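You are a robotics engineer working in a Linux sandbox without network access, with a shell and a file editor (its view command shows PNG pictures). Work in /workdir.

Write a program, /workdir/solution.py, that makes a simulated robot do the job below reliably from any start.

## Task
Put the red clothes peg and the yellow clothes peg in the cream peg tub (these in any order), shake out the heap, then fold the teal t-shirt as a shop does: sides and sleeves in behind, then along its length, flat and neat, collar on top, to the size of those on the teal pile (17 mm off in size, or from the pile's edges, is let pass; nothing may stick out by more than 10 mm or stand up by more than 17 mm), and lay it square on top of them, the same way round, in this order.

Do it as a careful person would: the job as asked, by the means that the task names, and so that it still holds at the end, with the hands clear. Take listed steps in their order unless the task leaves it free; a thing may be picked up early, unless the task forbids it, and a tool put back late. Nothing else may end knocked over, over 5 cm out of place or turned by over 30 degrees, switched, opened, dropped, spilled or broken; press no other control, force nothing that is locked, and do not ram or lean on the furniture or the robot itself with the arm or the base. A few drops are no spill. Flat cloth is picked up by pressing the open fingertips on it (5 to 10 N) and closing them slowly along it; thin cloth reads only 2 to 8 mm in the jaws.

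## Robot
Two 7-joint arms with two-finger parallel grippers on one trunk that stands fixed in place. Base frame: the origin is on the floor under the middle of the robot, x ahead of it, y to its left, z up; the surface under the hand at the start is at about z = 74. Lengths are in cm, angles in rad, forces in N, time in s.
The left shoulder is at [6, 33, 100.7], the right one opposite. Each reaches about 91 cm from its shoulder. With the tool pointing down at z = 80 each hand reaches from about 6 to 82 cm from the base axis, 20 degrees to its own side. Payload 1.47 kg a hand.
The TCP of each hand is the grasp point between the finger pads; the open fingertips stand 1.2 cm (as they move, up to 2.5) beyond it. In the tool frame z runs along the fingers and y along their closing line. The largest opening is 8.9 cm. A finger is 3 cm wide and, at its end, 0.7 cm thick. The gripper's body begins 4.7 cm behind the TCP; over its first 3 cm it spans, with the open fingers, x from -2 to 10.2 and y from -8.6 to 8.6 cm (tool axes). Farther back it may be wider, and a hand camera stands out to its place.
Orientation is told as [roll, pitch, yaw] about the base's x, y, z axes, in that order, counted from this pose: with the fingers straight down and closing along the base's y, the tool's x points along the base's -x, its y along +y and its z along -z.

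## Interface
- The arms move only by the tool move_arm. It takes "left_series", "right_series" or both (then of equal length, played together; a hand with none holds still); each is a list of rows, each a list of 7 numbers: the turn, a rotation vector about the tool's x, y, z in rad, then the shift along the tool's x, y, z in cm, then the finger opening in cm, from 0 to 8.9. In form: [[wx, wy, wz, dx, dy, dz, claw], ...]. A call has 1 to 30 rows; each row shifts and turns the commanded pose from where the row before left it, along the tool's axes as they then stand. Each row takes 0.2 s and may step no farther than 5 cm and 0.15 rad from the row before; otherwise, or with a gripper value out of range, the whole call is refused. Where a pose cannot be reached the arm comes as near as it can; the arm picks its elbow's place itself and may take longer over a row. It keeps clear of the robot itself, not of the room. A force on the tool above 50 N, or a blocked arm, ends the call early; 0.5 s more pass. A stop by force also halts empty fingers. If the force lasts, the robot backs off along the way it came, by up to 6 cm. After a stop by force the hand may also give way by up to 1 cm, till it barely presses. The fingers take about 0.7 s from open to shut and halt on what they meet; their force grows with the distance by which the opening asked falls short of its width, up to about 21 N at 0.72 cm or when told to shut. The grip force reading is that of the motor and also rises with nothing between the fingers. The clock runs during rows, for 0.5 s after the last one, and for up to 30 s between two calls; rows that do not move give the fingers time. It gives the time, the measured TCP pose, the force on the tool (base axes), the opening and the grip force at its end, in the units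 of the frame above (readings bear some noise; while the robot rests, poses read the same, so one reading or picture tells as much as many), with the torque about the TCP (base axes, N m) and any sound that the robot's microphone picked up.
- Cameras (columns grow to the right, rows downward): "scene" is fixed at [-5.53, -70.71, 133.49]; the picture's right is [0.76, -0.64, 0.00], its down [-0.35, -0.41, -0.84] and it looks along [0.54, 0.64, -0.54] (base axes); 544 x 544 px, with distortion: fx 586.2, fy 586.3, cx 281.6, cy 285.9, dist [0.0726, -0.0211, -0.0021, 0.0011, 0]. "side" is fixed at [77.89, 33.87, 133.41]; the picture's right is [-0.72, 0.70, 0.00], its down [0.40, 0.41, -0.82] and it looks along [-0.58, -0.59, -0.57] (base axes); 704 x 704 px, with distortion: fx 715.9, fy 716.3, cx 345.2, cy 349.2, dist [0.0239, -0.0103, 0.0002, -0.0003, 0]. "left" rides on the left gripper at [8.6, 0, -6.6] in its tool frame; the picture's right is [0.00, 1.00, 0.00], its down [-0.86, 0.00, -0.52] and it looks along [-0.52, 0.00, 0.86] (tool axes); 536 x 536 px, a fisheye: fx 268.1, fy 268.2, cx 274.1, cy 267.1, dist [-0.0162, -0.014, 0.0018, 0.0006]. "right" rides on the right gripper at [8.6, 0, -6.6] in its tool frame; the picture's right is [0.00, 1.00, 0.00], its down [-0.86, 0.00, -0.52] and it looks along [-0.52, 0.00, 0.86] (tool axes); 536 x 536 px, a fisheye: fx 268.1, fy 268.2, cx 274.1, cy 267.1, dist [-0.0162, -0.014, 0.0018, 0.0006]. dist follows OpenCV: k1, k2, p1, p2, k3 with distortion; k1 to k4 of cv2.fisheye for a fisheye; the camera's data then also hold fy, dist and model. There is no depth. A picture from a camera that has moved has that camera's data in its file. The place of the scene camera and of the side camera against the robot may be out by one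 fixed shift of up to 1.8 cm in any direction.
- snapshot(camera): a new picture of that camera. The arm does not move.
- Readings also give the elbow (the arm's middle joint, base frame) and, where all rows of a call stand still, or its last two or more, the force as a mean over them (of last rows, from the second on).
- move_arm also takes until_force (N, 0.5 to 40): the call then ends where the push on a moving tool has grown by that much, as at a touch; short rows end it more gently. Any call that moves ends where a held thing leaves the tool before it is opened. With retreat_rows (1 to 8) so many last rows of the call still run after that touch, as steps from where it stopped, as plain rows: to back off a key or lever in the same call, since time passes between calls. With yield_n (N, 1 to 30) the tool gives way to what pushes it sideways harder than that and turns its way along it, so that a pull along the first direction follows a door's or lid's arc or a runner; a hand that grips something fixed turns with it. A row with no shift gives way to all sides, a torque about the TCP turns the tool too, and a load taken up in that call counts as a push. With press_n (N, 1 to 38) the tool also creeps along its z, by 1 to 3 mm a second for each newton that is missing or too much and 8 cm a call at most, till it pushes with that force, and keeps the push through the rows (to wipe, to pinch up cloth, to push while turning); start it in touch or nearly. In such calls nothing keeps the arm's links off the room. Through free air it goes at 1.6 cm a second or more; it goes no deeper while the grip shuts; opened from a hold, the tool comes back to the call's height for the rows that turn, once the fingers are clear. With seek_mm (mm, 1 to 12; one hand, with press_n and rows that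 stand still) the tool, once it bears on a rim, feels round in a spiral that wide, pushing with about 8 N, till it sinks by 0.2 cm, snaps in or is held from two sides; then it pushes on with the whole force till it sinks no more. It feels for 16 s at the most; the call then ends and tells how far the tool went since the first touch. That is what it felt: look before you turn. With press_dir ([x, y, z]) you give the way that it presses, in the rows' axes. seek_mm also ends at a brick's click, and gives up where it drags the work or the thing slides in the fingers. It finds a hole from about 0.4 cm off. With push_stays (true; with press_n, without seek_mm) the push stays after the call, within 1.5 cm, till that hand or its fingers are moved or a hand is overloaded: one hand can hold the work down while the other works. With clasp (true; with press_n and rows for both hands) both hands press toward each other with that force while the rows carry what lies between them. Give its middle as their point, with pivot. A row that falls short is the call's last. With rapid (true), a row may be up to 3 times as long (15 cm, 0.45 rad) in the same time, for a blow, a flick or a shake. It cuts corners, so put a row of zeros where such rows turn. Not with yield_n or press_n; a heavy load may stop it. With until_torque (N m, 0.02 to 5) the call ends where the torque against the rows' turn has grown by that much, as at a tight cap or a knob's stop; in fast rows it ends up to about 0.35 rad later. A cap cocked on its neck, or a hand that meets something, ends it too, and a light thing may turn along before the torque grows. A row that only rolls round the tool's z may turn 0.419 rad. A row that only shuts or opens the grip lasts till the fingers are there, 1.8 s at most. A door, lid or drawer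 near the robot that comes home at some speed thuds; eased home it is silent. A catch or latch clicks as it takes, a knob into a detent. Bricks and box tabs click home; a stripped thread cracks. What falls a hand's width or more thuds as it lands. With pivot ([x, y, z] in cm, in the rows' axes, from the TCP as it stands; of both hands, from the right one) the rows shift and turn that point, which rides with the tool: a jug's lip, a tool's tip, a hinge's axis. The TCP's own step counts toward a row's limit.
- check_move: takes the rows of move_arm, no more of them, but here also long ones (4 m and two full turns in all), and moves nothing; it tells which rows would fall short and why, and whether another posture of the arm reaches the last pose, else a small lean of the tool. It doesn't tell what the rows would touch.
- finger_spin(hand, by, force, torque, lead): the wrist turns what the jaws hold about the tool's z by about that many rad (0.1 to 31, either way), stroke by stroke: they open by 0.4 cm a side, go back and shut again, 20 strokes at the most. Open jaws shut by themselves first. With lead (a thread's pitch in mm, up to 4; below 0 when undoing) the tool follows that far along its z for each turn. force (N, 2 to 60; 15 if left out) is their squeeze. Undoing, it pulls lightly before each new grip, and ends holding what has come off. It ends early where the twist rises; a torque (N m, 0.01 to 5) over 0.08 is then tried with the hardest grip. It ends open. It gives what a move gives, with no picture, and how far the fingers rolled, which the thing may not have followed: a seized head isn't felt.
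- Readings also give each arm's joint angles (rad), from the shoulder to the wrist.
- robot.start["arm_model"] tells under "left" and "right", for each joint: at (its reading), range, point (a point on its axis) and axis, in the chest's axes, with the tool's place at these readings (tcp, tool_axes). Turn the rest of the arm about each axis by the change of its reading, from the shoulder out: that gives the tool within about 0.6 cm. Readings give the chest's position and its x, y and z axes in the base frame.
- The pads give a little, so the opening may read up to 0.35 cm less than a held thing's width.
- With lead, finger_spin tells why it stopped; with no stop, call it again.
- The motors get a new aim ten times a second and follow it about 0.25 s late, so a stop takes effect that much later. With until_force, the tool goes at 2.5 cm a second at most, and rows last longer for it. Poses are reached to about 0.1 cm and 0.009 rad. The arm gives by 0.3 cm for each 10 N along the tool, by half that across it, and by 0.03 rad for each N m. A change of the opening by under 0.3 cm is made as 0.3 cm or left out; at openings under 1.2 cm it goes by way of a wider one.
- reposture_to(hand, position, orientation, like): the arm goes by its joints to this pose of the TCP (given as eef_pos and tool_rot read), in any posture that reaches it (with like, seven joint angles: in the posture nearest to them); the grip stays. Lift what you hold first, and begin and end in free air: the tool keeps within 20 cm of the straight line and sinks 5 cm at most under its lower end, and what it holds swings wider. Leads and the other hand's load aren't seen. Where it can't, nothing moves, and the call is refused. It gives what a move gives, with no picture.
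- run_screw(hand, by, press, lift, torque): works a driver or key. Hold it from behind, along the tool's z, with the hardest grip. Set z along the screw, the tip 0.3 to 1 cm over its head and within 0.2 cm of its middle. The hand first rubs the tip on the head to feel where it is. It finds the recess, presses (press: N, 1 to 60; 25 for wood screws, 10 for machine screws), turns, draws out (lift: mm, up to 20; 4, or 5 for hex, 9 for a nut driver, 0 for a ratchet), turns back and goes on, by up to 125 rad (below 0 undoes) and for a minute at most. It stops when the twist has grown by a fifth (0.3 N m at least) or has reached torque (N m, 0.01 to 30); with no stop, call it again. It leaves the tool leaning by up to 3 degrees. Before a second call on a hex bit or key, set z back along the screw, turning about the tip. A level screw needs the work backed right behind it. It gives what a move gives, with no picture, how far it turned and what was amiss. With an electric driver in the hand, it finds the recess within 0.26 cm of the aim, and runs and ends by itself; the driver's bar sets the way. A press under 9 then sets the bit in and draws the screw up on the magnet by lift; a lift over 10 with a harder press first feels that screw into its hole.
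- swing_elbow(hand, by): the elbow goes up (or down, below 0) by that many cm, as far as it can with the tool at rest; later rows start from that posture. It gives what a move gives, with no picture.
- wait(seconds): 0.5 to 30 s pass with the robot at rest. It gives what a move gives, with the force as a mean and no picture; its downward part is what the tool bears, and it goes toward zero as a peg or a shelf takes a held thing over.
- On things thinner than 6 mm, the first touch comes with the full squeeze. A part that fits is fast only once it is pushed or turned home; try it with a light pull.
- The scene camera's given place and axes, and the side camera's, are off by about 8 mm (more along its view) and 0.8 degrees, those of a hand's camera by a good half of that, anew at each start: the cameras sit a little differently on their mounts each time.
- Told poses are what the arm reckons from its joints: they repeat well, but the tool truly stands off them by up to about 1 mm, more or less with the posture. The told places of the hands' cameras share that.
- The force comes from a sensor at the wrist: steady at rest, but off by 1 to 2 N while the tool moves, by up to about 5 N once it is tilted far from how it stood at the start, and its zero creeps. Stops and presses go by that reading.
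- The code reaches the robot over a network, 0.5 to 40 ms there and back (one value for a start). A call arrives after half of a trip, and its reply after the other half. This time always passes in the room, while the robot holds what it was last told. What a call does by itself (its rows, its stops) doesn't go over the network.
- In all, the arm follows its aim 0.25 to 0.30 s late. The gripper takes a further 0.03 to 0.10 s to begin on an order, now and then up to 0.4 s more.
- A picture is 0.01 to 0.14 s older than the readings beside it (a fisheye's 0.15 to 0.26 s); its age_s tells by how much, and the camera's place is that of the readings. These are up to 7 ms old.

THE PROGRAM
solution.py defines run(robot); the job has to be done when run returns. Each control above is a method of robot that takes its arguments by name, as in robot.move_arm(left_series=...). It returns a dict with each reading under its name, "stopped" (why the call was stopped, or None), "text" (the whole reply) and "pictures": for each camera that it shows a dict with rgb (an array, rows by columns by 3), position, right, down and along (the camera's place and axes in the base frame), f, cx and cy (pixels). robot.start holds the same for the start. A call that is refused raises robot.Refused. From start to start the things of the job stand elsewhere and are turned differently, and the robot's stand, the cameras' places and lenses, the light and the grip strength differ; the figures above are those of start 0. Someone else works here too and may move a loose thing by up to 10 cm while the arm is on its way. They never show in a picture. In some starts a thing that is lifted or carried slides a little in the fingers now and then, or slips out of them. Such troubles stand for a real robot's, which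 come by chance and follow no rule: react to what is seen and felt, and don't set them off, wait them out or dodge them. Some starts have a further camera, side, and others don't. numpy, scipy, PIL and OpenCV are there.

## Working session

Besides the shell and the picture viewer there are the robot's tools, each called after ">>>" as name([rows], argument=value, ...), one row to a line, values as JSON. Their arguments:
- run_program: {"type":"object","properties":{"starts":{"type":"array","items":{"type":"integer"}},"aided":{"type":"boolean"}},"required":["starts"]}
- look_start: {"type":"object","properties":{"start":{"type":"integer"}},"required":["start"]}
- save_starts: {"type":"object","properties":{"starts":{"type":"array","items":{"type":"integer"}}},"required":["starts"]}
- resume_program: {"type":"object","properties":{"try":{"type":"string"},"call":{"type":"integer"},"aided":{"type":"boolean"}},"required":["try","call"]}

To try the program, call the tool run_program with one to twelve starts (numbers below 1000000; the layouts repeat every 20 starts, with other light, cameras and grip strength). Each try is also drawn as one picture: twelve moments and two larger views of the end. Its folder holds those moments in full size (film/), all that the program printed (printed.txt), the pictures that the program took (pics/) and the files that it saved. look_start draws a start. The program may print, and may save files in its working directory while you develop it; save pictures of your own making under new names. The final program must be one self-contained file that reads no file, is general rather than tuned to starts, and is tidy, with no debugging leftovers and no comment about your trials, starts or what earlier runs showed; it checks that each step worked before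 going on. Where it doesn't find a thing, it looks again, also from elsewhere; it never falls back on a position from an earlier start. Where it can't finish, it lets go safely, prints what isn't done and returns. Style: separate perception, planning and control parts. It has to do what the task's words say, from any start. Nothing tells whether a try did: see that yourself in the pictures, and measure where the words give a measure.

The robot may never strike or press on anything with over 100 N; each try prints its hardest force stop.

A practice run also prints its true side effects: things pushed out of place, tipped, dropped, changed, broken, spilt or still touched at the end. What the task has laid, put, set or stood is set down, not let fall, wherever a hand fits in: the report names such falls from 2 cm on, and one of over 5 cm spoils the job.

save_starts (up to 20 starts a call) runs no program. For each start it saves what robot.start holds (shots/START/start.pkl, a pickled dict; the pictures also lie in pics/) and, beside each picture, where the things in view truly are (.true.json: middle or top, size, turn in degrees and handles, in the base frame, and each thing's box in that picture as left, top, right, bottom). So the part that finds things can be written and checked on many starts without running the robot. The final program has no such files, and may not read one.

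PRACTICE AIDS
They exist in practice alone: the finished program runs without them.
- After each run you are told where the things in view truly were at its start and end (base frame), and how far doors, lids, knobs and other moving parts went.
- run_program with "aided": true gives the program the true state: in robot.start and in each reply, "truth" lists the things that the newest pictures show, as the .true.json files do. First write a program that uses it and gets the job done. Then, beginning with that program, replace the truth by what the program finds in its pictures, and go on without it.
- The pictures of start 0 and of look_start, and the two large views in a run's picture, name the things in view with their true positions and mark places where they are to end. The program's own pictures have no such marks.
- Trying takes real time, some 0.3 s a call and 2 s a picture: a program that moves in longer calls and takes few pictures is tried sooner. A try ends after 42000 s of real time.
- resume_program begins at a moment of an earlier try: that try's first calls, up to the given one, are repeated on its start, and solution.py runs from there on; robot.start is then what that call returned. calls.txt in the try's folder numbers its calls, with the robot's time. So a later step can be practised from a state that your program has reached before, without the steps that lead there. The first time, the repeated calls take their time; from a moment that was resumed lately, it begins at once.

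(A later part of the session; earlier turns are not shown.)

View /workdir/pics/t.png

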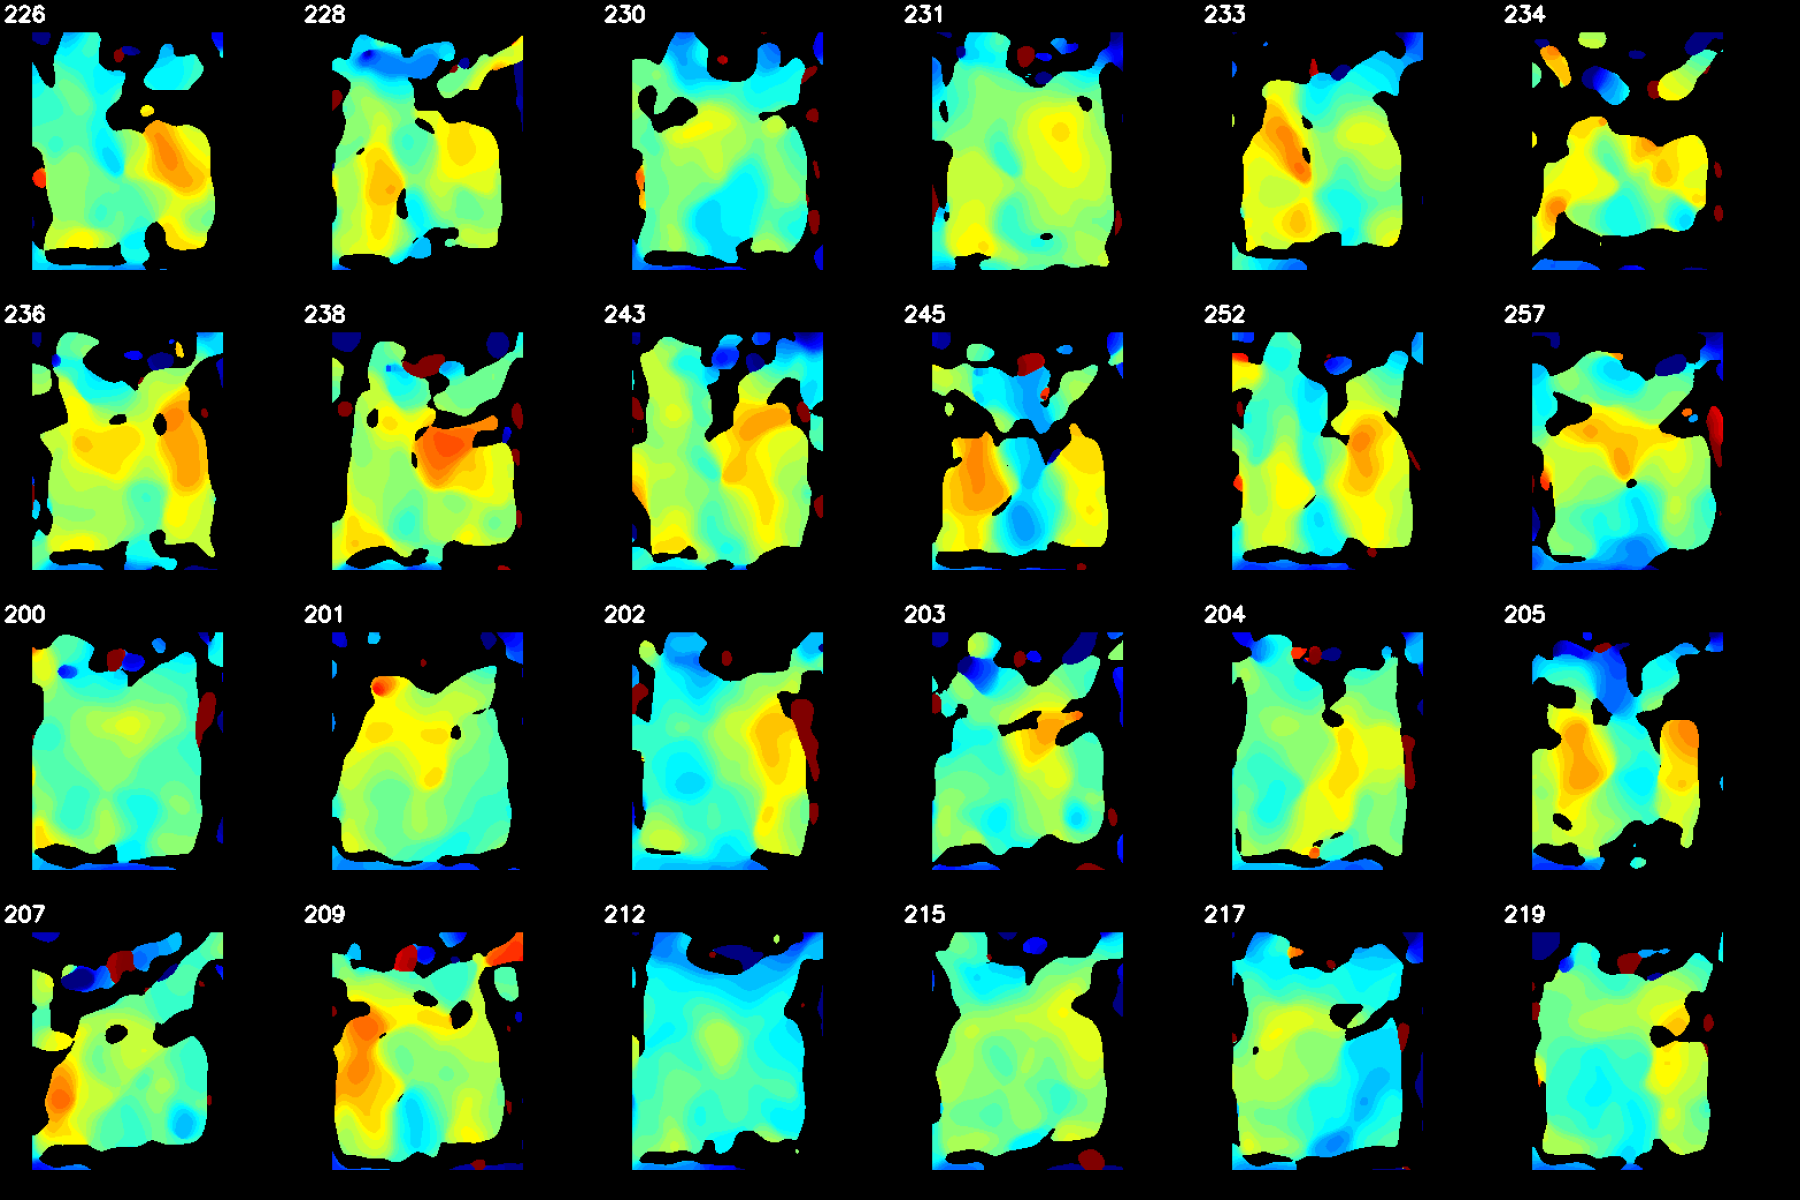

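```bash
cd /workdir && cmp solution.py runs/040_start226/solution.py && echo "same as run 040"; grep -n "print(\|open(\|truth\|pickle\|imwrite\|TODO\|sleep" solution.py; echo ---; grep -n "^\s*#" solution.py | grep -v -- "-----" ; python - <<'EOF'
import ast,re,collections
s=open('/workdir/solution.py').read(); t=ast.parse(s); c=collections.Counter(re.findall(r'[A-Za-z_]\w*',s)); names=set()
for n in ast.walk(t):
    if isinstance(n,(ast.FunctionDef,ast.ClassDef)): names.add(n.name)
    elif isinstance(n,ast.Name) and isinstance(n.ctx,ast.Store): names.add(n.id)
    elif isinstance(n,ast.alias): names.add(n.asname or n.name)
print('unused:',[n for n in names if c[n]<2])
EOF
```

```text
same as run 040
1492:        print("Not done:", trouble)
---
86:# Perception: cameras
296:# Perception: pegs, tub, board and pile
434:# Perception: the shirt
437:# The flat shirt's outline in its own frame, which starts at the hem's middle and points to the collar.
547:# Planning: poses and paths
713:# Planning: where to pinch the shirt, and how to hold it
716:# How cloth is taken: the opening, the thickness under the inner finger, the most that the fingers may lean,
717:# from how far inside and above the hand comes in, and the least gap that shows that all layers are caught.
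719:# The fingers meet `at`; the outer one comes in along `sweep` (zero: both close in); the camera is best on side `camera`.
949:# Ways of the hands with the packet, from the pinch and to the release: how far along and how high the fingertips are,
950:# how far the fingers lean inward, how far they are rolled with the hanging packet, and the slack left between them.
1015:# Control
1148:# The job
1171:    # Looking
1231:    # The pegs
1291:    # Spreading the shirt out
1378:    # Folding and stacking
unused: ['run']
```

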